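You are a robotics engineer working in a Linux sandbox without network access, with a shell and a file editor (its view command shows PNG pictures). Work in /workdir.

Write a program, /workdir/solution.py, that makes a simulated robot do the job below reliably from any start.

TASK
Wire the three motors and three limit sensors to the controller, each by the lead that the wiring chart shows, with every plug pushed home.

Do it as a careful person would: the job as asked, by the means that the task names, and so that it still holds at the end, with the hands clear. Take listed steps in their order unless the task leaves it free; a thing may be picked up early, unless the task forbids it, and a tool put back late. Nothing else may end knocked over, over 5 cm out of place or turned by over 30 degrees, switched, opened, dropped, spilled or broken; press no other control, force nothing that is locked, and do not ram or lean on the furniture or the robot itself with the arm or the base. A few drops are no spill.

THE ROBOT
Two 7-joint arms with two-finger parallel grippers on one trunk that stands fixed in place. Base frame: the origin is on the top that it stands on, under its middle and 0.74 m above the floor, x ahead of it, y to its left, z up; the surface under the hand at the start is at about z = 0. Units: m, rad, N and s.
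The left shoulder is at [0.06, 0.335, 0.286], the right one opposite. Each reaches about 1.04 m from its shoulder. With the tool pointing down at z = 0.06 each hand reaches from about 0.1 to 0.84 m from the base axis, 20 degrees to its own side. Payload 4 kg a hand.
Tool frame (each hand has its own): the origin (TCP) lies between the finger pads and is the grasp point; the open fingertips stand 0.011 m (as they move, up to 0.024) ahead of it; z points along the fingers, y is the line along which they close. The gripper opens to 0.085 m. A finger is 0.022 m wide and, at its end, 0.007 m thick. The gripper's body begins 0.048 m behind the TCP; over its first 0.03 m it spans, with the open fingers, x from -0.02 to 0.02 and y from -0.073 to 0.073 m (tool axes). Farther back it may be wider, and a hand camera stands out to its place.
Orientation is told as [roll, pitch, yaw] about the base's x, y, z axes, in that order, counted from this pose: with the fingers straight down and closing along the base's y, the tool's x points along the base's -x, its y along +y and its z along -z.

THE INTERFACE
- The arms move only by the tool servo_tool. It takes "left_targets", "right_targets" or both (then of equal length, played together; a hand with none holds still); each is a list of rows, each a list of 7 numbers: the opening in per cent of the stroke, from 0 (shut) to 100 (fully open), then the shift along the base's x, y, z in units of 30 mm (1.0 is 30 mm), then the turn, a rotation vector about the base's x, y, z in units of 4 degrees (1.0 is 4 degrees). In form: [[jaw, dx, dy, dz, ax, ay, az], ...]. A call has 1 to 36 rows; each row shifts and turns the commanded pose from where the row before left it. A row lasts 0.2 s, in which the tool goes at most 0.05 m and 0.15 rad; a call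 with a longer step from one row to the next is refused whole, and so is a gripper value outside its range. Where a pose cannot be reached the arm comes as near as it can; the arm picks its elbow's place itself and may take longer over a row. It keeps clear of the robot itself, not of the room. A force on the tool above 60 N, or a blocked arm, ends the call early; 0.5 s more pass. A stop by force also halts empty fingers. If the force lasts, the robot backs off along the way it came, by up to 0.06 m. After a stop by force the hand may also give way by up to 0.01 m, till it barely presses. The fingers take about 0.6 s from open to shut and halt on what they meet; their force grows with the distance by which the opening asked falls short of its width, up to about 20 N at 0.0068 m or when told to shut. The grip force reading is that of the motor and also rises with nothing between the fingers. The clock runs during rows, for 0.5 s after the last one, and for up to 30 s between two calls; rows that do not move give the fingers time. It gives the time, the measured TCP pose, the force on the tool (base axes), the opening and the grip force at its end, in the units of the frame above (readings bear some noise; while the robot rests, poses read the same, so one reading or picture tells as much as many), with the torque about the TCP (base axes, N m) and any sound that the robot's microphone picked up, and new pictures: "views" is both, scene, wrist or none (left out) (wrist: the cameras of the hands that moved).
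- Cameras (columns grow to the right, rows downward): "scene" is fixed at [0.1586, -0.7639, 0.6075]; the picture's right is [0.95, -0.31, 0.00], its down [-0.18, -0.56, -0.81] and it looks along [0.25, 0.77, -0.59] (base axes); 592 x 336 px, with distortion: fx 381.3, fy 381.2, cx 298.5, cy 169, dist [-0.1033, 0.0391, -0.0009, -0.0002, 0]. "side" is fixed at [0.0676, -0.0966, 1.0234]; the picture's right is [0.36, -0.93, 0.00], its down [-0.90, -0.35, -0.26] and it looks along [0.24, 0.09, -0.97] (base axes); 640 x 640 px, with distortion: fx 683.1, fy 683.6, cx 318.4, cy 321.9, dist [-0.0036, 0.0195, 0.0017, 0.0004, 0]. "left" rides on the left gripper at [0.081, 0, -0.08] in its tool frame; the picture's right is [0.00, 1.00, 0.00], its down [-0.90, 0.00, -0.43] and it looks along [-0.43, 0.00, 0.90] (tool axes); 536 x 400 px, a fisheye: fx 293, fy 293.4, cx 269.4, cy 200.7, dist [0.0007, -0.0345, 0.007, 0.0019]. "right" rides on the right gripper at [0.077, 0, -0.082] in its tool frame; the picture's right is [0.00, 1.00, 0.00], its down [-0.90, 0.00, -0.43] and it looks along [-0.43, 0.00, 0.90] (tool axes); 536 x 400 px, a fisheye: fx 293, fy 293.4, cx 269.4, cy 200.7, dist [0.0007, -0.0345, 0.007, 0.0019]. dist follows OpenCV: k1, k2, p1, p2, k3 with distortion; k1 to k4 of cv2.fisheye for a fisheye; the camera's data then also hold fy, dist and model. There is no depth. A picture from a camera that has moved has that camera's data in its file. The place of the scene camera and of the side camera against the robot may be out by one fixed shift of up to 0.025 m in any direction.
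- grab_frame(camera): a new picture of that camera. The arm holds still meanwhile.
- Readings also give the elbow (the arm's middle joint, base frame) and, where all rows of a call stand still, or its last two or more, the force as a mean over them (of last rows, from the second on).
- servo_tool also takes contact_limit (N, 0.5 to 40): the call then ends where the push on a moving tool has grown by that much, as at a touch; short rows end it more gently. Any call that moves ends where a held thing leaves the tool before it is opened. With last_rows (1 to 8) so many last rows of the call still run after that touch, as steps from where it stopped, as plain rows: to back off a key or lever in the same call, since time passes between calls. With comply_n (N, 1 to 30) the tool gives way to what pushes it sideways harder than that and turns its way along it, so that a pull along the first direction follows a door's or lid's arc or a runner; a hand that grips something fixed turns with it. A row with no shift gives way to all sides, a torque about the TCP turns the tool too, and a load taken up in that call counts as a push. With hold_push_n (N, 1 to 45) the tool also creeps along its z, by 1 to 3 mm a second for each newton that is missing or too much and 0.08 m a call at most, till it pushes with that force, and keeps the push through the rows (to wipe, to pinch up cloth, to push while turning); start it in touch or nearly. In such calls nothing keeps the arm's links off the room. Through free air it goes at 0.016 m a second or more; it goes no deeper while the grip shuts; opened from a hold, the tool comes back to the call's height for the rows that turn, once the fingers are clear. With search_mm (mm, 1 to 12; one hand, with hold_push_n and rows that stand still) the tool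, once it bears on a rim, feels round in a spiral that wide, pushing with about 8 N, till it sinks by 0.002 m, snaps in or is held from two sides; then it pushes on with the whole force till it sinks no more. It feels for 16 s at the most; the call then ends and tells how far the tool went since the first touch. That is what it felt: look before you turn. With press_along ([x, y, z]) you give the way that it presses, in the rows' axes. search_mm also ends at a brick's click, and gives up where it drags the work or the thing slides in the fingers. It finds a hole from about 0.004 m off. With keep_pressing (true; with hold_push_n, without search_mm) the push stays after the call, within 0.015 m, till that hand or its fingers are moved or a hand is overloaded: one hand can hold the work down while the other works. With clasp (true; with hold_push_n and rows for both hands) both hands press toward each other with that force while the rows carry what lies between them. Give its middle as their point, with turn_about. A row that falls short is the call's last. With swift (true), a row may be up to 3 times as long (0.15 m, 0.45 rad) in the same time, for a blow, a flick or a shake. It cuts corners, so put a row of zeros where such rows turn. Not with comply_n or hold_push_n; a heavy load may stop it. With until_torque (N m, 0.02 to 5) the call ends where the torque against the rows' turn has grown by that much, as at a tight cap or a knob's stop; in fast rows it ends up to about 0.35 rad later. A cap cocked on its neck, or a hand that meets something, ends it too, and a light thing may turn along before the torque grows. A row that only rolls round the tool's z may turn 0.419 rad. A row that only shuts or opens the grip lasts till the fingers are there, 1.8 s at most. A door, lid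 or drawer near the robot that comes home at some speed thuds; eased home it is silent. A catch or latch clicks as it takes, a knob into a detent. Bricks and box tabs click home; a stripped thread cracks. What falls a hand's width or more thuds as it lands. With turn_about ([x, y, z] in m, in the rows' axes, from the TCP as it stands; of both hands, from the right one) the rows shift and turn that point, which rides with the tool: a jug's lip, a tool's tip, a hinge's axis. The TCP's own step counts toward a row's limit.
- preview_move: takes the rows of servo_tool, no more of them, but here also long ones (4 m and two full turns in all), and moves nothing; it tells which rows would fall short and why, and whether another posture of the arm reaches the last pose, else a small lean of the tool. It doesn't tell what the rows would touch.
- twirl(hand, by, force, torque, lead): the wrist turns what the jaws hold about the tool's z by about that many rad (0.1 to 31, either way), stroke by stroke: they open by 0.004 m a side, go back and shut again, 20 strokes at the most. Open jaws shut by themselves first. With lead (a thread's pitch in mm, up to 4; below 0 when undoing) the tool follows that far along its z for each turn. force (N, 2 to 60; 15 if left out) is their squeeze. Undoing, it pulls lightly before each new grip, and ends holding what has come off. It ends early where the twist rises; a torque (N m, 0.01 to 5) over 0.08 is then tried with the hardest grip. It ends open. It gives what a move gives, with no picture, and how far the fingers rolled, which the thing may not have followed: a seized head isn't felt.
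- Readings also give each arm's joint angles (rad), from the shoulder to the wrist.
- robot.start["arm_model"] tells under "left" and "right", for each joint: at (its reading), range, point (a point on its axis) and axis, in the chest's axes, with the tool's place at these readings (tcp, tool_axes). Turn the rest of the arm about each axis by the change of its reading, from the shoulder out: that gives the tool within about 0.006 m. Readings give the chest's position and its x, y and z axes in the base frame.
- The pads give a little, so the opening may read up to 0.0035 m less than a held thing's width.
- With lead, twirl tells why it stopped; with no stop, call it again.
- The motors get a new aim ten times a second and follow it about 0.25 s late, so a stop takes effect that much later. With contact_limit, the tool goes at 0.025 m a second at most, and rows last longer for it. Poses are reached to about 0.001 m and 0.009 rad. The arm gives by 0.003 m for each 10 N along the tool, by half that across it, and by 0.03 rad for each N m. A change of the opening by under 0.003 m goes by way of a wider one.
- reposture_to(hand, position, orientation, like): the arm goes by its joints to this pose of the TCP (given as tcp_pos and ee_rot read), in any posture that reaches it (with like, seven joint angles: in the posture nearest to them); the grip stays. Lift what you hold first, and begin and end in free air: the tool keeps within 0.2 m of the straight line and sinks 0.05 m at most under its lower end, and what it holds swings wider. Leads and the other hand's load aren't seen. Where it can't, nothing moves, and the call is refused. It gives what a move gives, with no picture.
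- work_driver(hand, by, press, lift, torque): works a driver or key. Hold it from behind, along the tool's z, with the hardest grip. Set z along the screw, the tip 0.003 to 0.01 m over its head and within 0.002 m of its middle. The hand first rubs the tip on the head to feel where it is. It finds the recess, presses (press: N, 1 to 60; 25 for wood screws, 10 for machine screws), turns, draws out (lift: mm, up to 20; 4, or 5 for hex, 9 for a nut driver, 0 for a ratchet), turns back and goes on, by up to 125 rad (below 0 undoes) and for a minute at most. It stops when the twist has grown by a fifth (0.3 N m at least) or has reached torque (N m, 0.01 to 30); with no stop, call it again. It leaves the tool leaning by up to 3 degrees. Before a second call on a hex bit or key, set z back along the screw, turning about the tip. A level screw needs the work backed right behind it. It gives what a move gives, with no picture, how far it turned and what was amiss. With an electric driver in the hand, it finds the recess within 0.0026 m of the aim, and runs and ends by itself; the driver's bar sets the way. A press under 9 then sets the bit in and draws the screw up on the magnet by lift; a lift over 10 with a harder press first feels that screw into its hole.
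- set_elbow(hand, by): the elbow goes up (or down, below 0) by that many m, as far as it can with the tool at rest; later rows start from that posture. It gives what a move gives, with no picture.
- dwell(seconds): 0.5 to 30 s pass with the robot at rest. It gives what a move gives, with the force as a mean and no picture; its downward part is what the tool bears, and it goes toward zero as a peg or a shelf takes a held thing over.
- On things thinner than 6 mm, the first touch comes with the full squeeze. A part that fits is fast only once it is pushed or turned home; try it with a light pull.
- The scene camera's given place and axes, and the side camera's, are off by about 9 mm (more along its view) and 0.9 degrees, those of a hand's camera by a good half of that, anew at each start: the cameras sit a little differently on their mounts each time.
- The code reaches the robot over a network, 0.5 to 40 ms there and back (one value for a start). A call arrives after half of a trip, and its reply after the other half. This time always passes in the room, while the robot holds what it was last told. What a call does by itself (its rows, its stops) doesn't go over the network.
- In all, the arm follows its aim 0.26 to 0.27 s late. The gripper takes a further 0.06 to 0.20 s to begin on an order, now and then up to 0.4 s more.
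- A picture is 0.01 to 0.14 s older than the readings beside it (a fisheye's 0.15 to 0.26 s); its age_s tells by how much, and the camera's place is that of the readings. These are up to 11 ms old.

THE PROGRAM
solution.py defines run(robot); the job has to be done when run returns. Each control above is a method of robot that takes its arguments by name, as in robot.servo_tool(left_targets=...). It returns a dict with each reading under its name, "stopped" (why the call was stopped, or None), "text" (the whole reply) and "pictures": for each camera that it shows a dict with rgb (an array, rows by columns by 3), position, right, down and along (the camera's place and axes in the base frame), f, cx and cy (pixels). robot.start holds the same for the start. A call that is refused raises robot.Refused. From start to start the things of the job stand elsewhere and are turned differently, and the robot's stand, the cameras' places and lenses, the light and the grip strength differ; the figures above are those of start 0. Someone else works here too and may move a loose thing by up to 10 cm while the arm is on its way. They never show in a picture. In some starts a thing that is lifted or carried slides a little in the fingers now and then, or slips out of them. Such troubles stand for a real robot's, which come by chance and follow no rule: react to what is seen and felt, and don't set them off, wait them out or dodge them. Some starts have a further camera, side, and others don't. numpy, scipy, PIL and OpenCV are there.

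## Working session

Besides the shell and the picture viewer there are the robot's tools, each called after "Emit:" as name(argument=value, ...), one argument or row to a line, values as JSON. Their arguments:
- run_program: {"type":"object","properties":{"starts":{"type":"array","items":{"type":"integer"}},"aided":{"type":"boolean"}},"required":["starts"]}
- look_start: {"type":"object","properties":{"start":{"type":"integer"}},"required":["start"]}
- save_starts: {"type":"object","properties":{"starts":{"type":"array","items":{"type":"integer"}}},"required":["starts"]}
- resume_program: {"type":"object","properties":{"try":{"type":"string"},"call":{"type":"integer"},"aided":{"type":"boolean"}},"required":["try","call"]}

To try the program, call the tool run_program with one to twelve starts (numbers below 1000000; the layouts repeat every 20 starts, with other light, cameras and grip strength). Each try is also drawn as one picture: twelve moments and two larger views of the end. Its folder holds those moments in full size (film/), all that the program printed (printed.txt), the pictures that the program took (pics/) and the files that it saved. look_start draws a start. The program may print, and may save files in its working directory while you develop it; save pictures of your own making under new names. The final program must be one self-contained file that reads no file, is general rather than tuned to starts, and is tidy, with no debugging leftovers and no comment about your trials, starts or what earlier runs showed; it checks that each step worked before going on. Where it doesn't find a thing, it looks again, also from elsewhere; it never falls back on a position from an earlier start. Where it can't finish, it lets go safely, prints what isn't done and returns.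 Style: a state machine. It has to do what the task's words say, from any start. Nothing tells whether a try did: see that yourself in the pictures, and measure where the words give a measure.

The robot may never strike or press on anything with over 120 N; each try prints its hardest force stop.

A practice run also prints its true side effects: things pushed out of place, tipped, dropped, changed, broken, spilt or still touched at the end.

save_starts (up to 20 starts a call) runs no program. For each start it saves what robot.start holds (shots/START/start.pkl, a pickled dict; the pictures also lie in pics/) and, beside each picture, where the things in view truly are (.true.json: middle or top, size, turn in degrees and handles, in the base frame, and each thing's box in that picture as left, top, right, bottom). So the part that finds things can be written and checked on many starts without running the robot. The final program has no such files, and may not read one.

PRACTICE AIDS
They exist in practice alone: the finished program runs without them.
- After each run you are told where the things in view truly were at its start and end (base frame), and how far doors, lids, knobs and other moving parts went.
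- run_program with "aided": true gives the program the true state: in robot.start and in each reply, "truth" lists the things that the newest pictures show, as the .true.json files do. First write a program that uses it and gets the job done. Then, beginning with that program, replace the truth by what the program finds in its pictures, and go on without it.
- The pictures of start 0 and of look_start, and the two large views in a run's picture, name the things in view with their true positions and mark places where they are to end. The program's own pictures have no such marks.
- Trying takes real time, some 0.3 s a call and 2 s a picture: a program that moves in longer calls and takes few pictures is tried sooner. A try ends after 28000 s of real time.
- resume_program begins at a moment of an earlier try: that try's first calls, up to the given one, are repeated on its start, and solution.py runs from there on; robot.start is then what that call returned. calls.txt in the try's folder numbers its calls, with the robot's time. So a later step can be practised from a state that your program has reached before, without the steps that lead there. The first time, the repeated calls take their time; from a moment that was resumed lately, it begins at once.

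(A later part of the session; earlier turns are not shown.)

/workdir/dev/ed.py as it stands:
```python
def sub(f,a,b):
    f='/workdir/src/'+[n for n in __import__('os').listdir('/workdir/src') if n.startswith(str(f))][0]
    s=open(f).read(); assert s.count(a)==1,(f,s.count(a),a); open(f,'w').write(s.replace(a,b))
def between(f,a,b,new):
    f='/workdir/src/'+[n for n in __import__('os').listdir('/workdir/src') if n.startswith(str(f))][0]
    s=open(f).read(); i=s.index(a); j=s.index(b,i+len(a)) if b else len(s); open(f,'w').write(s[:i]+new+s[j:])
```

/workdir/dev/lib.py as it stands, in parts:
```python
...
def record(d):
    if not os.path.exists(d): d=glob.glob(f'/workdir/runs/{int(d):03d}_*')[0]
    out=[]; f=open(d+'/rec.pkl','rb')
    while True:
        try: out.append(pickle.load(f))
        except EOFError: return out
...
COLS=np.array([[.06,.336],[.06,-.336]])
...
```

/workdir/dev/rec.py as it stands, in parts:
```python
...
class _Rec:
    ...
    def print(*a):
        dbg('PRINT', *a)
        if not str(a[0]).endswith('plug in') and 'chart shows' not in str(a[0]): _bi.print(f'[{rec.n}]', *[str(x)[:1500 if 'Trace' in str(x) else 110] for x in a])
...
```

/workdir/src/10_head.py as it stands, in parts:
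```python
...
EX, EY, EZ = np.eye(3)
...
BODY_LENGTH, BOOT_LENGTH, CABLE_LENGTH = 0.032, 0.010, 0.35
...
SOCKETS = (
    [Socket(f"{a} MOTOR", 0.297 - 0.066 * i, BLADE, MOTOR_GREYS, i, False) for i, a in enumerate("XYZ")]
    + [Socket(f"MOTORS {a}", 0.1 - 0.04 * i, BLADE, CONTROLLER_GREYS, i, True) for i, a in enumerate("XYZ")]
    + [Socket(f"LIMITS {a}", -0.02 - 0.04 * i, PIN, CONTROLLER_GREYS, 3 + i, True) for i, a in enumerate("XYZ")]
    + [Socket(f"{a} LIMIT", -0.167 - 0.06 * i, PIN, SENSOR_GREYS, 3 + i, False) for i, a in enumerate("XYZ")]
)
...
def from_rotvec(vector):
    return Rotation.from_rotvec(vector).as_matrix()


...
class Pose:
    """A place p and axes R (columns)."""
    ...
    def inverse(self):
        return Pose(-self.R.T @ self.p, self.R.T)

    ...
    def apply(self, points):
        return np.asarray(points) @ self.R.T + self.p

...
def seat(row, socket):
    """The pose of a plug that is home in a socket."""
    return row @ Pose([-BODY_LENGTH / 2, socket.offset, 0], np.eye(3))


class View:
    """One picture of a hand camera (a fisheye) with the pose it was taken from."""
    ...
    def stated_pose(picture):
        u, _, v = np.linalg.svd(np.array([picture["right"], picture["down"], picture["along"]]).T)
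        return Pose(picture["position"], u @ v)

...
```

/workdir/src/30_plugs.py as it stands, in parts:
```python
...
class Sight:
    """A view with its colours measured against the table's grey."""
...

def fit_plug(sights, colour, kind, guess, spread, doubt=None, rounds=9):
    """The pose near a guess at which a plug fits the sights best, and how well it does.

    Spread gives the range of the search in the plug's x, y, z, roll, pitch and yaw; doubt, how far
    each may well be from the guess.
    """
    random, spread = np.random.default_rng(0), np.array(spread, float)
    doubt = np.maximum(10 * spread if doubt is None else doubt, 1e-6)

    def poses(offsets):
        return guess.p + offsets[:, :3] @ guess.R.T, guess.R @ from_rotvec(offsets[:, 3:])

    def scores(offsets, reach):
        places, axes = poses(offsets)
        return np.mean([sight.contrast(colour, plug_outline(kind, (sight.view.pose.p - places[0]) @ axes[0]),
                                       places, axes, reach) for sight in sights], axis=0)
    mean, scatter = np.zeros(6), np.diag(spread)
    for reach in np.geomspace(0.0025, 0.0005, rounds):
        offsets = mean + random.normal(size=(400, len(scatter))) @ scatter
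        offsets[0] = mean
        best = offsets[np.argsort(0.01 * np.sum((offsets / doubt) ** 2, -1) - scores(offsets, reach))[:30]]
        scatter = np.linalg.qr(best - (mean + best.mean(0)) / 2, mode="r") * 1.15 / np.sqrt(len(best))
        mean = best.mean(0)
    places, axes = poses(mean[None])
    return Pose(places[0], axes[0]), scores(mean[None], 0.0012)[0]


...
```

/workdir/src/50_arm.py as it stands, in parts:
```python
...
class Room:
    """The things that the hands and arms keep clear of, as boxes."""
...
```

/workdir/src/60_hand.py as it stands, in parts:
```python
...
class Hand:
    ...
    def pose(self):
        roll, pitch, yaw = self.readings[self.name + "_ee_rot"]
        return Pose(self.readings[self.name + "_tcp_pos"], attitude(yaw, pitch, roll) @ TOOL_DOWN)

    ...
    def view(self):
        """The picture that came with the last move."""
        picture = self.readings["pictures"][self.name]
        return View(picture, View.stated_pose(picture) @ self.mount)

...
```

```bash
cd /workdir/dev && grep -v "STATE\|target" ../runs/012_start7/log.txt | cut -c1-190 | sed -n '150,330p'
```

```text
[233 515s]     servo_tool ['heard: snap'] stopped in row 5 (left hand): it sank and bears again, or is held from two sides; the comm
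[233 515s] pressed True short -0.6 moved (17.5 -0.2 0.9 | -0.4 2.0 -0.1) [-0.9, -0.4, -0.2] stopped in row 5 (left hand): it sank and bears again, or is held from two sides; the commanded po
[236 518s] seat Y MOTOR 0.88 (0.7 -0.0 0.0 | 0.0 0.0 -0.3)
[236 518s] PRINT Y MOTOR: red plug in
[238 522s] survey [('g', 0.39, 0, 'r'), ('r', 0.42, 1, ''), ('b', 0.42, 2, 'r'), ('p', 0.39, 0, 'y'), ('y', 0.39, 0, ''), ('w', 0.44, 2, 'br')]
[238 522s] plan left 1.3
       rake red
[242 537s]     servo_tool [] stopped in row 9 (left hand): the force on the tool changed by as much as was asked; the c
[242 537s] rake down stopped in row 9 (left hand): the force on the tool changed by as much as was asked; the commanded pose now lies on the row's line, as far along as the tool got (0.0 0.0
[243 540s] raked (0.3 -0.3 0.6 | 0.1 0.2 -0.1) [-1.1, 0.8, 2.8]
[246 545s] survey [('g', 0.39, 0, 'r'), ('r', 0.41, 1, ''), ('b', 0.42, 2, 'r'), ('p', 0.39, 0, ''), ('y', 0.39, 0, 'p'), ('w', 0.42, 2, 'bpr')]
[246 545s] plan right -16.0
       blue to table move -16.8 grasp 0.0
[251 565s] close 0.76 (0.7 -0.8 0.0 | 0.0 0.0 1.2) (201.3 256.8 8.0 | 0.0 0.0 -129.6)
[253 568s] close 0.76 (-0.7 0.0 1.1 | -0.5 -0.0 -0.3) (201.8 257.3 9.1 | -0.5 -0.0 -129.9)
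[256 572s] down 0.0 0.03 (-1.1 -0.0 -4.4 | -0.0 -11.0 0.0) err (-0.6 0.2 -0.5 | -0.1 0.3 0.3) low 0.0021 False
[257 574s] shut 0.0181 [0.4, 0.2, 0.1] 39.1
[258 575s] grip 0.69 0.0181 change (0.4 -0.0 0.8 | 0.0 0.1 0.1) is (2.0 -0.0 -43.2 | 0.0 10.8 0.2)
[259 586s] hauled {'contact_limit': 4} 0.0181 [0.7, -0.5, 0.0]
[265 598s] survey [('g', 0.39, 0, 'r'), ('r', 0.42, 1, 'b'), ('b', 0.43, 2, 'r'), ('p', 0.39, 0, ''), ('y', 0.39, 0, 'p'), ('w', 0.42, 2, 'br')]
[265 598s] plan right -2.8
       red to table move -5.0 grasp 2.9
[268 612s] close 0.7 (0.3 -1.8 0.0 | 0.0 0.0 0.9) (219.0 314.3 8.0 | 0.0 0.0 -97.6)
[270 615s] close 0.68 (-0.6 -0.5 2.3 | -5.2 1.1 0.1) (218.6 314.9 10.3 | -5.2 1.1 -97.5)
[272 619s] down 3.0 0.03 (-1.6 -0.0 1.3 | 0.0 15.0 -0.0) err (-0.5 -0.3 0.5 | -0.3 -0.4 -0.1) low 0.0058 False
[273 620s] shut 0.0182 [1.0, -0.6, -0.3] 38.7
[274 622s] grip 0.85 0.0182 change (-2.7 0.2 -0.2 | -0.0 -0.1 0.4) is (-1.2 0.2 -49.0 | -0.1 -14.8 0.4)
[275 624s] hauled {} 0.0182 [-0.3, 0.0, -0.2]
[283 643s] survey [('g', 0.39, 0, 'r'), ('r', 0.41, 1, 'b'), ('b', 0.43, 2, ''), ('p', 0.39, 0, ''), ('y', 0.39, 0, 'p'), ('w', 0.42, 2, 'b')]
[283 643s] plan right -2.7
       blue to table move -3.5 grasp 0.0
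[288 659s] close 0.78 (-0.0 -0.9 0.0 | 0.0 0.0 2.3) (155.4 154.4 8.0 | 0.0 0.0 -112.9)
[290 662s] close 0.8 (0.2 0.1 -0.4 | -0.2 -1.2 0.3) (155.4 154.2 7.6 | -0.2 -1.2 -112.6)
[292 665s] down 0.0 0.03 (-1.1 0.0 -4.4 | -0.0 -11.0 0.0) err (-0.5 0.0 -0.3 | -0.1 -0.2 -0.0) low 0.0019 False
[293 666s] shut 0.018 [0.4, -1.2, 0.2] 39.0
[294 668s] grip 0.77 0.018 change (0.1 0.0 0.2 | -0.0 -0.6 0.1) is (1.4 0.0 -43.4 | 0.0 10.2 0.1)
[295 671s] hauled {} 0.018 [-0.9, -0.6, 0.4]
[303 686s] survey [('g', 0.39, 0, 'r'), ('r', 0.42, 1, 'b'), ('b', 0.43, 2, ''), ('p', 0.39, 0, ''), ('y', 0.39, 0, 'p'), ('w', 0.43, 2, 'br')]
[303 686s] plan left 1.6
       red to MOTORS Y move 0.0 grasp 3.1
[305 693s] close 0.75 (0.5 0.1 0.0 | 0.0 0.0 -0.1) (250.5 352.5 8.0 | 0.0 0.0 -70.3)
[307 696s] close 0.77 (-1.7 0.9 3.1 | -1.9 1.7 -0.6) (250.8 354.4 11.1 | -1.9 1.7 -70.9)
[309 700s] down 2.1 0.03 (-1.9 -0.2 -0.7 | -15.3 -10.6 2.9) err (0.6 0.6 -0.1 | -0.0 0.1 0.1) low 0.0029 False
[310 701s] shut 0.0191 [0.4, 0.0, 0.5] 38.7
[311 702s] grip 0.71 0.0191 change (0.0 0.9 -0.0 | 0.0 -1.9 -0.6) is (2.6 0.9 -47.6 | -0.1 9.0 -0.6)
[312 706s] hauled {} 0.0188 [0.7, 0.0, -0.6]
[313 708s] grip 0.83 0.0188 change (0.3 -0.7 -1.7 | -0.0 0.8 -0.5) is (2.6 0.2 -49.3 | -0.2 9.8 -1.1)
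[315 724s]     servo_tool [] stopped in row 5 (left hand): it sank and bears again, or is held from two sides; the comm
[315 724s] pressed False short 1.0 moved (16.3 0.3 7.4 | -2.2 8.9 -0.7) [-1.3, 0.2, -0.5] stopped in row 5 (left hand): it sank and bears again, or is held from two sides; the commanded pose
[316 726s] pushed 20 (402.5 450.5 65.8 | -178.2 -0.7 -179.1) [-20.0, -1.1, 6.4]
[317 728s] pushed 1 (401.2 450.4 65.1 | -178.2 1.0 -179.1) [-1.4, 0.4, -0.8]
[320 732s] seat MOTORS Y 0.87 (-6.7 -0.2 0.0 | 0.0 0.0 0.5)
[322 735s] seat MOTORS X 0.81 (-0.3 0.0 0.0 | 0.0 0.0 -0.6)
[322 735s] seat MOTORS Y 0.83 (-7.1 -0.5 0.0 | 0.0 0.0 0.3)
[322 735s] seat MOTORS Z 0.01 (-4.4 0.2 0.0 | 0.0 0.0 -0.0)
[324 738s] seat MOTORS Y 0.84 (-7.1 -0.4 0.0 | 0.0 0.0 0.4)
[324 738s] seat MOTORS Z 0.06 (11.7 -0.1 0.0 | 0.0 0.0 0.1)
[326 741s] seat MOTORS Y 0.85 (-6.9 -0.1 0.0 | 0.0 0.0 0.3)
[326 741s] seat MOTORS Z -0.0 (-5.4 -0.1 0.0 | 0.0 0.0 0.0)
[328 744s] close 0.83 (-0.5 -0.4 0.0 | 0.0 0.0 0.7) (401.8 449.6 33.0 | 0.0 0.0 0.7)
[330 747s] close 0.87 (-1.4 0.0 2.1 | 0.1 0.8 -0.1) (400.4 449.6 35.1 | 0.1 0.8 0.7)
[333 752s] down 0.0 0.03 (-0.8 -0.0 -6.1 | -0.0 -11.0 -0.0) err (-0.3 -0.1 -0.1 | 0.1 0.1 0.2) low 0.0272 False
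[334 753s] shut 0.0182 [0.0, 0.2, -0.3] 38.8
[335 754s] grip 0.88 0.0182 change (0.1 0.0 -0.7 | -0.0 -0.7 0.1) is (1.8 0.0 -42.7 | 0.0 10.2 0.1)
[336 757s]     servo_tool ['heard: snap'] 
[336 757s] pushed 20 (402.6 449.8 53.1 | -180.0 8.9 -179.6) [-20.4, 0.6, 10.7]
[337 758s] pushed 1 (401.9 449.8 52.7 | -179.9 10.0 -179.6) [0.6, 0.4, -0.1]
[340 762s] seat MOTORS Y 0.89 (-0.5 -0.1 0.0 | 0.0 0.0 0.1)
[340 762s] PRINT MOTORS Y: red plug in
[342 765s] survey [('g', 0.39, 0, 'br'), ('r', 0.39, 0, 'b'), ('b', 0.44, 2, ''), ('p', 0.39, 0, 'b'), ('y', 0.39, 0, 'p'), ('w', 0.43, 2, 'b')]
[342 765s] plan left 2.5
       white to Z LIMIT move 1.9 grasp 1.3
[345 775s] close 0.85 (-1.5 0.2 0.0 | 0.0 0.0 0.5) (255.8 149.5 7.0 | 0.0 0.0 -85.2)
[347 778s] close 0.85 (-0.0 0.1 0.1 | -1.9 -0.2 -0.1) (255.8 149.5 7.1 | -1.9 -0.2 -85.3)
[349 782s] down 1.3 0.026 (-1.8 -0.2 -1.8 | -8.0 -5.0 0.7) err (-0.3 -0.4 -0.6 | 0.0 0.1 -0.2) low 0.0022 False
[350 783s] shut 0.015 [-0.7, 0.2, 1.6] 39.0
[351 784s] grip 0.9 0.015 change (0.3 0.8 0.3 | 0.0 -0.7 -0.6) is (2.2 0.8 -46.9 | -0.0 4.2 -0.6)
[352 789s] hauled {} 0.0145 [0.6, -0.3, -0.8]
[353 790s] grip 0.74 0.0145 change (2.3 -0.7 1.4 | -0.1 -12.2 0.8) is (4.5 0.1 -45.6 | -0.1 -8.0 0.2)
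[358 800s]     servo_tool [] stopped in row 5 (left hand): it sank and bears again, or is held from two sides; the comm
[358 800s] pressed False short -1.8 moved (15.3 -0.1 7.1 | 0.2 6.6 -0.8) [-0.2, 0.2, -0.7] stopped in row 5 (left hand): it sank and bears again, or is held from two sides; the commanded pos
[359 802s] pushed 20 (410.6 103.0 62.5 | 179.4 -16.3 179.2) [-19.6, 2.9, 7.6]
[360 803s] pushed 1 (409.5 102.8 62.2 | 179.8 -14.4 179.4) [-1.7, 0.9, 0.0]
[363 807s] seat Z LIMIT 0.93 (-5.8 -0.5 0.0 | 0.0 0.0 0.1)
[365 810s] seat X LIMIT 0.75 (0.3 -0.2 0.0 | 0.0 0.0 -0.1)
[365 810s] seat Y LIMIT 0.81 (0.6 -0.1 0.0 | 0.0 0.0 -0.1)
[365 810s] seat Z LIMIT 0.83 (-8.1 0.9 0.0 | 0.0 0.0 -0.8)
[367 813s] seat Z LIMIT 0.86 (-8.3 -1.2 0.0 | 0.0 0.0 1.1)
[369 817s] seat Z LIMIT 0.85 (-8.0 0.3 0.0 | 0.0 0.0 -0.5)
[371 820s] close 0.89 (-0.5 -0.4 0.0 | 0.0 0.0 0.2) (400.8 102.6 33.0 | 0.0 0.0 0.2)
[373 822s] close 0.92 (2.4 0.1 -2.9 | 1.6 -7.0 0.3) (403.2 102.7 30.1 | 1.6 -7.0 0.4)
[377 830s] down 0.0 0.026 (-1.3 -0.0 -3.5 | -0.0 -11.0 0.0) err (-0.7 -0.2 -0.3 | -0.2 0.1 0.1) low 0.0235 False
[378 831s] shut 0.0144 [-0.4, 1.0, 0.2] 38.9
[379 832s] grip 0.91 0.0144 change (-0.0 0.3 -0.5 | 0.0 -0.2 -0.6) is (1.2 0.3 -45.3 | -0.1 10.7 -0.6)
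[380 835s]     servo_tool ['heard: snap'] 
[380 835s] pushed 20 (401.1 102.9 50.4 | 179.6 17.1 179.9) [-18.1, 2.6, 9.3]
[381 836s] pushed 1 (400.8 102.8 50.1 | 179.8 17.9 -179.8) [-0.9, -0.1, 2.2]
[384 840s] seat Z LIMIT 0.94 (-2.8 -0.2 0.0 | 0.0 0.0 -0.1)
[386 842s] seat X LIMIT 0.76 (0.1 0.0 0.0 | 0.0 0.0 -0.2)
[386 842s] seat Y LIMIT 0.81 (0.4 0.1 0.0 | 0.0 0.0 0.0)
[386 842s] seat Z LIMIT 0.85 (-2.1 0.6 0.0 | 0.0 0.0 -0.6)
[388 845s] seat Z LIMIT 0.88 (-1.9 -0.3 0.0 | 0.0 0.0 0.4)
[390 849s] seat Z LIMIT 0.86 (-2.0 0.4 0.0 | 0.0 0.0 -0.3)
[392 852s] close 0.9 (0.1 -0.5 0.0 | 0.0 0.0 -0.4) (407.3 102.5 33.0 | 0.0 0.0 -0.4)
[394 854s] close 0.92 (1.8 -0.1 -2.4 | -4.1 -3.5 -0.7) (409.1 102.4 30.6 | -4.1 -3.5 -1.1)
[396 858s] down 0.0 0.026 (-1.2 0.0 -4.2 | 0.0 -11.0 0.0) err (0.5 -0.6 1.1 | -0.0 -0.2 0.3) low 0.0223 False
[397 859s] shut 0.0139 [-0.8, 2.4, 0.8] 38.4
[398 861s] grip 0.9 0.0139 change (0.4 -0.1 0.2 | 0.0 -0.3 -0.2) is (3.0 -0.1 -42.0 | -0.0 10.6 -0.2)
[399 863s] pushed 20 (403.4 103.5 48.1 | 179.8 13.2 178.9) [-21.2, 5.5, 6.6]
[400 864s] pushed 1 (403.0 103.5 47.6 | -179.9 14.2 179.2) [-0.9, 2.3, 0.8]
[403 868s] seat Z LIMIT 0.94 (-1.5 0.3 0.0 | 0.0 0.0 -0.3)
[405 871s] seat X LIMIT 0.76 (0.1 -0.3 0.0 | 0.0 0.0 -0.0)
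[405 871s] seat Y LIMIT 0.81 (0.3 -0.2 0.0 | 0.0 0.0 -0.1)
[405 871s] seat Z LIMIT 0.84 (-1.4 0.5 0.0 | 0.0 0.0 -0.9)
[407 874s] seat Z LIMIT 0.87 (-1.0 -0.1 0.0 | 0.0 0.0 0.1)
[409 877s] seat Z LIMIT 0.87 (-1.0 0.3 0.0 | 0.0 0.0 -0.7)
[411 881s] survey [('g', 0.39, 0, 'br'), ('r', 0.39, 0, 'b'), ('b', 0.44, 2, ''), ('p', 0.38, 0, 'b'), ('y', 0.39, 0, 'p'), ('w', 0.42, 1, 'b')]
[411 881s] plan right 4.8
       white to LIMITS Z move 4.0 grasp 0.0
[413 886s] PRINT APPROACH: white plug: the arm finds no way to it
[417 898s] survey [('g', 0.39, 0, 'br'), ('r', 0.39, 0, 'b'), ('b', 0.44, 2, ''), ('p', 0.38, 0, 'b'), ('y', 0.39, 0, 'p'), ('w', 0.42, 1, 'by')]
[417 898s] plan right -5.7
       white to table move -6.5 grasp 0.0
[422 914s] close 0.83 (1.0 0.3 0.0 | 0.0 0.0 -0.9) (201.4 400.8 7.0 | 0.0 0.0 104.9)
[424 917s] close 0.82 (-0.7 -0.1 1.3 | -0.0 0.8 -0.2) (201.7 400.1 8.3 | -0.0 0.8 104.7)
[426 921s] down 0.0 0.026 (-1.3 -0.0 -3.4 | 0.0 -11.0 -0.0) err (0.2 -0.3 0.3 | 0.1 0.1 0.3) low 0.0012 False
[427 922s] shut 0.0141 [0.4, 0.6, -0.3] 38.5
[428 924s] grip 0.88 0.0141 change (0.7 -0.0 0.5 | 0.0 0.1 0.3) is (3.0 -0.0 -43.8 | 0.1 11.0 0.3)
[429 932s] hauled {'contact_limit': 4} 0.0141 [-0.5, 0.0, -0.8]
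[437 947s] survey [('g', 0.39, 0, 'br'), ('r', 0.39, 0, 'b'), ('b', 0.44, 2, ''), ('p', 0.39, 0, 'b'), ('y', 0.39, 0, 'bp'), ('w', 0.4, 1, 'b')]
[437 947s] plan right 4.8
       white to LIMITS Z move 4.0 grasp 0.0
[442 964s] close 0.87 (1.0 0.8 0.0 | 0.0 0.0 0.3) (216.6 300.4 7.0 | 0.0 0.0 82.0)
[444 967s] close 0.87 (-0.7 0.0 1.3 | 0.6 1.9 -0.1) (216.5 299.7 8.3 | 0.6 1.9 81.9)
[447 971s] down 0.0 0.026 (-1.3 0.0 -3.4 | 0.0 -11.0 -0.0) err (0.3 0.0 0.0 | -0.1 0.1 0.3) low 0.0014 False
[448 973s] shut 0.0143 [-0.8, 0.6, 0.7] 39.0
[449 974s] grip 0.88 0.0143 change (0.8 -0.0 0.6 | 0.0 0.7 0.7) is (3.2 -0.0 -44.2 | 0.1 11.5 0.7)
[450 978s] hauled {} 0.0143 [-0.1, -0.6, -0.2]
[451 980s] grip 0.92 0.0143 change (0.7 0.0 -0.3 | -0.0 -1.1 0.1) is (3.8 0.0 -44.6 | 0.2 10.4 0.8)
[456 987s]     servo_tool ['heard: snap'] stopped in row 5 (right hand): it sank and bears again, or is held from two sides; the com
[456 987s] pressed True short -2.3 moved (16.1 0.8 0.2 | -0.9 1.8 0.5) [-1.6, 0.5, 0.3] stopped in row 5 (right hand): it sank and bears again, or is held from two sides; the commanded pose 
[459 990s] seat LIMITS Z 0.96 (1.3 0.0 0.0 | 0.0 0.0 -0.0)
[459 990s] PRINT LIMITS Z: white plug in
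[464 1004s] survey [('g', 0.39, 0, 'br'), ('r', 0.39, 0, 'b'), ('b', 0.44, 2, 'w'), ('p', 0.39, 0, 'byw'), ('y', 0.39, 0, 'bpw'), ('w', 0.39, 0, 'b')]
[464 1004s] plan left 4.2
       blue to Z MOTOR move 1.8 grasp 4.8
[466 1008s] close 0.47 (0.8 4.7 0.0 | 0.0 0.0 -1.5) (364.3 489.7 8.0 | 0.0 0.0 58.2)
[466 1008s] PRINT APPROACH: blue plug: there is no way to take it as it lies
[469 1013s] survey [('g', 0.39, 0, 'br'), ('r', 0.39, 0, 'b'), ('b', 0.44, 2, 'w'), ('p', 0.39, 0, 'bw'), ('y', 0.39, 0, 'bpw'), ('w', 0.39, 0, 'b')]
[469 1013s] plan left -25.7
       blue to table move -26.3 grasp 1.2
[471 1020s] close 0.74 (-0.2 -0.7 0.0 | 0.0 0.0 0.6) (199.7 121.9 8.0 | 0.0 0.0 -130.0)
[473 1023s] close 0.75 (0.4 0.1 -0.9 | -2.0 -1.1 0.2) (199.6 121.6 7.1 | -2.0 -1.1 -129.8)
[476 1028s] down 1.2 0.03 (-1.8 -0.3 -2.5 | -8.0 -5.0 0.7) err (-0.8 0.8 -0.5 | 0.1 0.2 0.2) low 0.0019 False
[477 1029s] shut 0.0186 [-0.3, -1.2, 2.1] 39.4
[478 1030s] grip 0.7 0.0186 change (-0.1 0.5 0.4 | 0.0 -0.2 -1.0) is (1.1 0.5 -45.8 | -0.1 4.6 -1.0)
[479 1039s] hauled {'contact_limit': 4} 0.0186 [-1.2, 0.4, -0.2]
[484 1049s] survey [('g', 0.39, 0, 'r'), ('r', 0.39, 0, ''), ('b', 0.43, 2, 'w'), ('p', 0.39, 0, 'bw'), ('y', 0.39, 0, 'bpw'), ('w', 0.39, 0, 'b')]
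[484 1049s] plan left 1.9
       blue to Z MOTOR move 1.4 grasp 1.0
[487 1058s] close 0.72 (2.2 1.2 0.0 | 0.0 0.0 -2.9) (308.4 404.4 8.0 | 0.0 0.0 78.2)
[489 1060s] close 0.79 (-1.7 -0.3 1.9 | 2.2 5.9 1.3) (308.4 402.6 9.9 | 2.2 5.9 79.6)
[493 1066s] down 0.2 0.03 (-1.3 0.0 -8.0 | -0.0 -5.0 0.0) err (0.4 0.3 0.6 | -0.0 -0.0 0.1) low 0.0013 False
[494 1067s] shut 0.0182 [-0.5, -0.1, 0.8] 38.3
[495 1069s] grip 0.81 0.0182 change (0.2 -0.3 -0.1 | -0.0 -0.4 0.7) is (2.6 -0.3 -39.1 | 0.1 4.6 0.7)
[496 1080s] hauled {'contact_limit': 4} 0.0182 [-0.1, -0.5, 0.0]
[497 1082s] grip 0.89 0.0182 change (0.7 0.4 -0.8 | -0.0 0.4 -0.3) is (3.3 0.1 -40.0 | 0.0 5.0 0.4)
[502 1090s]     servo_tool ['heard: snap'] stopped in row 5 (left hand): it sank and bears again, or is held from two sides; the comm
[502 1090s] pressed True short -1.7 moved (18.3 0.6 -0.8 | 0.1 2.3 0.3) [-0.6, -0.2, -0.3] stopped in row 5 (left hand): it sank and bears again, or is held from two sides; the commanded pos
[505 1094s] seat Z MOTOR 0.87 (0.5 -0.6 0.0 | 0.0 0.0 0.7)
[505 1094s] PRINT Z MOTOR: blue plug in
[507 1097s] survey [('g', 0.39, 0, 'br'), ('r', 0.39, 0, 'b'), ('b', 0.42, 1, 'w'), ('p', 0.4, 0, 'byw'), ('y', 0.39, 0, 'bp'), ('w', 0.4, 0, 'by')]
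[507 1097s] plan left -1.8
       blue to table move -2.6 grasp 1.7
[509 1104s] close 0.71 (0.6 -1.0 0.0 | 0.0 0.0 3.1) (253.8 219.6 8.0 | 0.0 0.0 -112.8)
[511 1107s] close 0.77 (-0.9 0.2 1.1 | -2.4 4.3 -1.2) (254.4 220.4 9.1 | -2.4 4.3 -114.0)
[513 1112s] down 2.5 0.03 (-2.3 0.2 1.5 | -8.1 -10.9 1.5) err (0.2 1.7 0.6 | 0.1 0.3 0.1) low 0.0057 False
[514 1113s] shut 0.0186 [0.3, -0.1, 0.6] 39.2
[515 1114s] grip 0.8 0.0186 change (0.3 0.6 0.5 | 0.0 -1.9 -0.3) is (2.7 0.6 -48.4 | -0.0 8.7 -0.3)
[516 1125s] hauled {'contact_limit': 4} 0.0186 [1.3, -1.4, 0.1]
[520 1133s]     servo_tool ['heard: thud'] 
```

```bash
cd /workdir/dev && cat >> lib.py <<'E'
import re
CH=['green','red','blue','purple','yellow','white']
def Psix(s):
    v=np.array(s.replace('|','').strip('()').split(),float); return Pose(v[:3]/1000,Rotation.from_euler('xyz',v[3:],degrees=True).as_matrix())
class Try:
    def __init__(s,run,st):
        s.d=f'/workdir/runs/{run:03d}_start{st}'; s.R=record(s.d); s.log=open(s.d+'/log.txt').read()
        s.cal={m[0]:[Psix(x) for x in m[1:]] for m in re.findall(r'calibrated (\w+) \((.*?)\) \((.*?)\)',s.log)}
        s.row=list(s.cal.values())[-1][0]; s.edge=float(re.search(r'\] row \S+ \S+ \S+ (\S+)',s.log)[1])
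    def room(s,n):
        room=Room(s.row.p[0],s.row.p[1],s.edge,COLS); room.filled={k for k in SOCKETS for m in re.findall(r'\[(\d+) \d+s\] PRINT '+k.name+': .* plug in',s.log) if int(m)<=n}; return room
    def sight(s,n):
        h,pic=list(s.R[n][2]['pictures'].items())[0]
        return h,Sight(View(pic,View.stated_pose(pic)@s.cal[h][1]),s.room(n))
E
python3 - <<'E'
from ed import *
sub(30,'''def fit_plug(sights, colour, kind, guess, spread, doubt=None, rounds=9):
    """The pose near a guess at which a plug fits the sights best, and how well it does.

    Spread gives the range of the search in the plug's x, y, z, roll, pitch and yaw; doubt, how far
    each may well be from the guess.
    """''','''def fit_plug(sights, colour, kind, guess, spread, doubt=None, rounds=9, hinge=0.0):
    """The pose near a guess at which a plug fits the sights best, and how well it does.

    Spread gives the range of the search in the plug's x, y, z, roll, pitch and yaw; doubt, how far
    each may well be from the guess. The plug turns about a hinge so far ahead of its middle.
    """''')
sub(30,'''        return guess.p + offsets[:, :3] @ guess.R.T, guess.R @ from_rotvec(offsets[:, 3:])
''','''        axes = guess.R @ from_rotvec(offsets[:, 3:])
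        return guess.p + offsets[:, :3] @ guess.R.T + hinge * (guess.R[:, 0] - axes[..., 0]), axes
''')
E
cat > t22.py <<'E'
from lib import *
from multiprocessing import Pool
def f(st):
    T=Try(12,st); out=[]
    for n,name,sc in re.findall(r'\[(\d+) \d+s\] seat (\w+ \w+) (\S+)',T.log):
        if float(sc)<0.4: continue
        s=[k for k in SOCKETS if k.name==name][0]; h,S=T.sight(int(n)); home=seat(T.cal[h][0],s); o=[]
        for spread,doubt,hinge in (([0.003, 0.0006, 0, 0, 0, 0.01], [0.02, 0.001, 1, 1, 1, 0.02],0),([0.003, 0.0004, 0, 0, 0.04, 0.03], [0.02, 0.0006, 1, 1, 0.08, 0.08],0.02),([0.003, 0.0004, 0, 0.04, 0.04, 0.03], [0.02, 0.0006, 1, 0.08, 0.04, 0.08],0.02)):
            p,q=fit_plug([S],CH[s.line],s.kind,home,spread,doubt,hinge=hinge); d=home.inverse()@p
            o.append((q,-1000*(d.apply(BODY_LENGTH/2*EX)[0]-BODY_LENGTH/2),np.degrees(-np.arcsin(d.R[2,0]))))
        out.append((st,int(n),name,h,S.view.pose.p[2],o))
    return out
O=sum(Pool(4).map(f,(0,7,13,26)),[])
pickle.dump(O,open('/tmp/seat.pkl','wb'))
for st,n,name,h,z,o in O:
    if st in(7,) or max(abs(x[1]) for x in o)>1.2: print(st,n,name,h,f'{z:.2f}',' | '.join('%.2f %5.1f %5.1f'%x for x in o))
for hi in (0,1):
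  for kind in ('MOTOR','LIMIT'):
    g=np.array([[x[1] for x in o] for st,n,name,h,z,o in O if (z>0.19)==hi and kind in name and o[0][1]<3]); print(hi,kind,len(g),g.mean(0),g.std(0),g.max(0))
E
nproc; time python3 t22.py
```

```text
2
0 299 Y MOTOR right 0.15 0.88  -1.3  -0.0 | 0.88  -1.0   1.0 | 0.88  -1.1   0.8
0 368 Z MOTOR right 0.15 0.89  -1.3  -0.0 | 0.89  -0.9   1.2 | 0.89  -1.1   0.6
0 376 MOTORS X left 0.21 0.82   1.4  -0.0 | 0.82   1.8   1.7 | 0.82   1.6   0.9
0 376 MOTORS Y left 0.21 0.86   0.8  -0.0 | 0.88   1.9   3.6 | 0.87   1.5   1.8
0 376 MOTORS Z left 0.21 0.78   0.8  -0.0 | 0.79   1.3   1.5 | 0.78   1.0   0.6
0 380 LIMITS X left 0.21 0.75   1.2  -0.0 | 0.76   1.9   2.3 | 0.76   1.6   1.1
0 382 LIMITS X left 0.20 0.77   1.4  -0.0 | 0.78   1.9   2.0 | 0.79   1.6   0.8
0 384 LIMITS X left 0.21 0.78   1.2  -0.0 | 0.79   1.7   1.6 | 0.80   1.4   0.6
0 417 LIMITS X left 0.21 0.76   0.9  -0.0 | 0.77   1.7   2.6 | 0.78   1.2   1.3
0 421 X LIMIT right 0.19 0.78   1.0  -0.0 | 0.78   1.3   1.0 | 0.79   1.1   0.4
7 94 X MOTOR left 0.16 0.86  -0.4  -0.0 | 0.87  -0.2   0.7 | 0.87  -0.3   0.4
7 113 MOTORS X left 0.17 0.87  -0.5  -0.0 | 0.87   0.2   2.5 | 0.87  -0.2   1.1
7 147 Y LIMIT left 0.17 0.87  -0.7  -0.0 | 0.87  -0.1   1.9 | 0.87  -0.4   0.9
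7 167 LIMITS Y left 0.17 0.88  -1.1  -0.0 | 0.88  -0.4   2.3 | 0.88  -0.7   1.1
7 186 X LIMIT left 0.17 0.86  -0.7  -0.0 | 0.86   0.1   2.6 | 0.86  -0.3   1.1
7 218 LIMITS X left 0.17 0.85  -0.8  -0.0 | 0.85   0.1   3.1 | 0.85  -0.2   1.6
7 236 Y MOTOR left 0.16 0.88  -0.8  -0.0 | 0.89  -0.4   1.3 | 0.89  -0.5   0.9
7 320 MOTORS Y left 0.18 0.87   6.7  -0.0 | 0.87   6.8   0.6 | 0.87   6.7   0.3
7 322 MOTORS X left 0.20 0.81   0.3  -0.0 | 0.81   0.6   1.3 | 0.81   0.5   0.8
7 322 MOTORS Y left 0.20 0.83   7.0  -0.0 | 0.84   7.3   1.2 | 0.84   7.2   0.6
7 324 MOTORS Y left 0.20 0.84   7.0  -0.0 | 0.84   7.0  -0.0 | 0.85   7.0  -0.0
7 326 MOTORS Y left 0.20 0.85   6.9  -0.0 | 0.85   6.7  -0.8 | 0.85   6.7  -0.5
7 340 MOTORS Y left 0.16 0.89   0.5  -0.0 | 0.89   0.8   1.0 | 0.89   0.7   0.7
7 363 Z LIMIT left 0.20 0.93   5.9  -0.0 | 0.94   5.6  -4.3 | 0.93   5.8  -1.9
7 365 X LIMIT left 0.21 0.75  -0.2  -0.0 | 0.76   0.1   1.2 | 0.77  -0.1   0.6
7 365 Y LIMIT left 0.21 0.81  -0.6  -0.0 | 0.81  -0.2   1.4 | 0.81  -0.4   0.7
7 365 Z LIMIT left 0.21 0.83   8.2  -0.0 | 0.85   6.9  -4.6 | 0.84   7.7  -1.5
7 367 Z LIMIT left 0.20 0.85   8.4  -0.0 | 0.88   6.8  -5.4 | 0.88   7.6  -2.2
7 369 Z LIMIT left 0.20 0.85   8.1  -0.0 | 0.88   6.5  -5.7 | 0.86   7.7  -1.7
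7 384 Z LIMIT left 0.14 0.94   2.9  -0.0 | 0.94   2.1  -1.6 | 0.94   2.2  -1.4
7 386 X LIMIT left 0.20 0.76  -0.1  -0.0 | 0.76   0.5   1.8 | 0.78   0.1   0.7
7 386 Y LIMIT left 0.20 0.81  -0.3  -0.0 | 0.82   0.1   1.5 | 0.82  -0.1   0.7
7 386 Z LIMIT left 0.20 0.85   2.1  -0.0 | 0.85   1.6  -1.6 | 0.85   1.9  -0.8
7 388 Z LIMIT left 0.20 0.88   1.9  -0.0 | 0.88   1.5  -1.7 | 0.89   1.7  -0.6
7 390 Z LIMIT left 0.20 0.86   2.1  -0.0 | 0.86   1.4  -2.0 | 0.86   1.6  -1.3
7 403 Z LIMIT left 0.15 0.94   1.6  -0.0 | 0.94   0.8  -1.8 | 0.94   1.2  -1.1
7 405 X LIMIT left 0.20 0.76  -0.1  -0.0 | 0.76   0.4   1.4 | 0.78  -0.0   0.4
7 405 Y LIMIT left 0.20 0.81  -0.2  -0.0 | 0.82   0.4   1.7 | 0.81  -0.0   0.7
7 405 Z LIMIT left 0.20 0.84   1.4  -0.0 | 0.85   1.2  -0.6 | 0.85   1.3  -0.4
7 407 Z LIMIT left 0.20 0.87   1.0  -0.0 | 0.87   0.7  -1.3 | 0.88   0.8  -0.6
7 409 Z LIMIT left 0.20 0.87   1.1  -0.0 | 0.87   0.8  -0.9 | 0.87   1.1  -0.2
7 459 LIMITS Z right 0.16 0.96  -1.4  -0.0 | 0.96  -0.9   2.1 | 0.96  -1.2   1.0
7 505 Z MOTOR left 0.17 0.87  -0.6  -0.0 | 0.88  -0.4   0.5 | 0.88  -0.5   0.1
7 540 X MOTOR left 0.20 0.78   0.1  -0.0 | 0.78  -0.3  -1.6 | 0.78  -0.2  -0.9
7 540 Y MOTOR left 0.20 0.82  -0.2  -0.0 | 0.82   0.1   1.0 | 0.82  -0.1   0.3
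7 540 Z MOTOR left 0.20 0.77  -0.5  -0.0 | 0.78  -0.4  -0.1 | 0.78  -0.4   0.0
7 542 MOTORS X left 0.20 0.81   0.3  -0.0 | 0.82   0.7   1.4 | 0.82   0.4   0.5
7 542 MOTORS Y left 0.20 0.84  -0.1  -0.0 | 0.85   0.5   2.1 | 0.85   0.2   1.2
7 546 LIMITS X left 0.20 0.79   0.6  -0.0 | 0.80   0.8   0.7 | 0.80   0.7   0.3
7 546 LIMITS Y left 0.20 0.79  -0.2  -0.0 | 0.80   0.2   1.2 | 0.80  -0.1   0.6
7 546 LIMITS Z left 0.20 0.93   0.4  -0.0 | 0.93   0.5  -0.2 | 0.93   0.5  -0.2
7 548 X LIMIT left 0.20 0.77   0.1  -0.0 | 0.77   0.6   1.2 | 0.79   0.2   0.4
7 548 Y LIMIT left 0.20 0.81  -0.1  -0.0 | 0.81   0.3   1.3 | 0.81   0.1   0.6
7 548 Z LIMIT left 0.20 0.83   0.3  -0.0 | 0.85   0.8   0.8 | 0.84   0.7   0.5
13 72 Z LIMIT left 0.17 0.87   0.5  -0.0 | 0.88   1.3   2.8 | 0.88   0.9   1.3
13 237 Y MOTOR right 0.15 0.87  -1.3  -0.0 | 0.88  -0.7   1.5 | 0.87  -1.0   0.8
13 431 Z LIMIT right 0.20 0.82   1.1  -0.0 | 0.83   1.4   0.7 | 0.83   1.3   0.3
13 433 Z LIMIT right 0.20 0.82   0.9  -0.0 | 0.83   1.2   0.9 | 0.82   1.2   0.5
13 435 Z LIMIT right 0.20 0.86   1.2  -0.0 | 0.87   1.3   0.5 | 0.87   1.3   0.4
13 437 Z LIMIT right 0.20 0.84   1.0  -0.0 | 0.85   1.2   0.5 | 0.85   1.3   0.4
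26 225 MOTORS Y right 0.15 0.88  -1.2  -0.0 | 0.89  -0.1   2.9 | 0.89  -0.6   1.7
26 265 Y LIMIT left 0.16 0.81  -1.3  -0.0 | 0.83   0.4   3.7 | 0.83  -0.4   1.9
26 445 LIMITS Z left 0.17 0.93  -1.4  -0.0 | 0.94  -0.5   2.6 | 0.94  -0.9   1.5
26 451 MOTORS X left 0.20 0.77   1.1  -0.0 | 0.78   1.2   0.2 | 0.78   1.2   0.1
26 453 MOTORS X left 0.21 0.75   1.3  -0.0 | 0.75   1.7   1.0 | 0.75   1.5   0.1
26 455 MOTORS X left 0.21 0.75   1.4  -0.0 | 0.75   2.0   2.1 | 0.75   1.7   0.9
26 457 LIMITS X left 0.20 0.74   0.4  -0.0 | 0.75   1.5   3.3 | 0.75   1.0   1.7
26 459 Z LIMIT left 0.21 0.77   0.9  -0.0 | 0.78   1.8   2.7 | 0.78   1.4   1.2
26 461 Z LIMIT left 0.21 0.77   0.6  -0.0 | 0.78   1.6   2.5 | 0.78   1.0   1.1
26 480 LIMITS Z left 0.21 0.86  -1.2  -0.0 | 0.87  -0.4   2.6 | 0.87  -0.9   1.2
26 482 Z LIMIT left 0.21 0.78   0.5  -0.0 | 0.78   1.3   2.2 | 0.78   1.0   1.3
0 MOTOR 24 [-0.594 -0.134 -0.339] [0.532 0.521 0.513] [0.706 0.987 0.84 ]
0 LIMIT 27 [-0.421  0.226 -0.093] [0.922 0.62  0.701] [2.902 2.146 2.23 ]
1 MOTOR 45 [0.077 0.271 0.152] [0.596 0.773 0.676] [1.352 2.007 1.656]
1 LIMIT 63 [0.31  0.711 0.502] [0.716 0.606 0.657] [2.117 1.948 1.885]
real	0m14.351s
user	0m27.021s
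sys	0m0.821s
```

```bash
cd /workdir/runs && for r in 003_start0 004_start0 005_start0 006_start0; do echo == $r; cut -c1-220 $r/printed.txt | grep -i -n "snap\|pull" | head -20; done; cat ../dev/e3.py | head -60
```

```text
== 003_start0
== 004_start0
== 005_start0
== 006_start0
22:search t=27.5 at [ 0.4564 -0.2871  0.0536] err [ 9.6 -0.2  1.1] rot [-0.4  2.8  0.3] F [-1.0, 0.2, 1.0] w 0.0138 the right tool went since the first touch: [0.0064, -0.0001, 0.001] heard: snap
51:search t=61.7 at [ 0.4574 -0.04    0.0538] err [11.6 -0.4  0.9] rot [-1.1  2.   0.2] F [-1.6, -1.5, -1.1] w 0.0182 the right tool went since the first touch: [0.0067, 0.0001, 0.0006] heard: snap
def run(robot):
    g=Rig(robot); h='right'
    cmd=list(g.pose(h))
    def go(p,R,jaw=None,still=0,step=0.04,**kw):
        if jaw is not None: g.jaw[h]=jaw
        p=np.array(p,float)
        d=p-cmd[0]; w=Rot.from_matrix(R@cmd[1].T).as_rotvec()
        n=max(1,int(np.ceil(max(np.linalg.norm(d)/step,np.linalg.norm(w)/0.13))))
        rows=[[g.jaw[h],*(d/n/0.03),*(np.degrees(w)/n/4)] for _ in range(n)]+[[g.jaw[h],0,0,0,0,0,0]]*still
        g.servo(h,rows,**kw); cmd[:]=[p,R]
        rep('go')
        if g.last['stopped']: cmd[:]=g.pose(h)
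    def rep(t):
        q,Q=g.pose(h)
        print(f"{t} t={g.last['t']:.1f} at {q.round(4)} err {((q-cmd[0])*1000).round(1)} rot {np.degrees(Rot.from_matrix(Q@cmd[1].T).as_rotvec()).round(2)} F {g.last[h+'_wrist_force']} w {g.last[h+'_gripper_width']} q {g.last[h+'_joint angles']}")
    def dw(s):
        g.last=robot.dwell(seconds=s); rep('  dwell')
    go([0.42,-0.05,0.10],rpy(0,-10,0)); dw(0.5); dw(0.5); dw(1); dw(2)
    for p,o in [([0.42,-0.12,0.07],(0,-10,0)),([0.42,-0.2,0.07],(0,-10,0)),([0.43,-0.3,0.06],(0,-10,0)),([0.42,-0.25,0.10],(0,-10,-40)),([0.42,-0.1,0.10],(0,-10,-40)),([0.42,-0.1,0.10],(0,-10,30)),
                ([0.42,0.1,0.10],(0,-10,-30)),([0.42,0.1,0.10],(0,-20,30)),([0.42,0.22,0.07],(0,-20,0)),([0.42,0.14,0.07],(0,-20,0)),([0.42,-0.03,0.07],(0,-20,0)),([0.42,-0.03,0.12],(20,-20,0)),([0.42,-0.1,0.12],(-20,0,0))]:
        if p[1]>0 and g.pose('left')[0][2]<0.35: g.move('left',[0.3,0.15,0.55],rpy(0,-20,0))
        go(p,rpy(*o)); dw(1.0); g.snap(h)
    go([0.40,-0.2,0.12],rpy(0,-10,0),still=4); dw(0.5)
    for k in range(3):
        go(cmd[0]+[0,0.001,0],cmd[1],still=2)
    for k in range(3):
        go(cmd[0]+[0,0,0.0005],cmd[1],still=2)
    for k in range(3):
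        go(cmd[0]+[0,-0.0005,0],cmd[1],still=2)
    print(robot.preview_move(right_targets=[[100,0,0,0,0,0,22]])['text'])
    print(robot.preview_move(right_targets=[[100,-8,0,0,0,0,0]]))
    q=np.array(g.last[h+'_joint angles']); like=q+[0,0,0,0,np.pi,0,-np.pi]; like[5]*=-1; like[4]-=2*np.pi
    g.last=robot.reposture_to(hand=h,position=list(cmd[0]),orientation=[0,-0.1745,0],like=like.tolist()); print(like,g.last['text']); dw(0.5)
    cmd[:]=g.pose(h)
    for k in range(6):
        go(cmd[0],Rot.from_euler('z',15,degrees=True).as_matrix()@cmd[1])
    for k in range(6):
        go(cmd[0],Rot.from_euler('z',-30,degrees=True).as_matrix()@cmd[1])
    for k in range(6):
        go(cmd[0]+[0,0.06,0],cmd[1])
    for k in range(3):
        go(cmd[0],cmd[1],still=10)
    g.last=robot.set_elbow(hand=h,by=-0.05); rep('elbow'); print(g.last['text'])
    for k in range(3):
        go(cmd[0]+[0,0,0.01],cmd[1],still=10)
```

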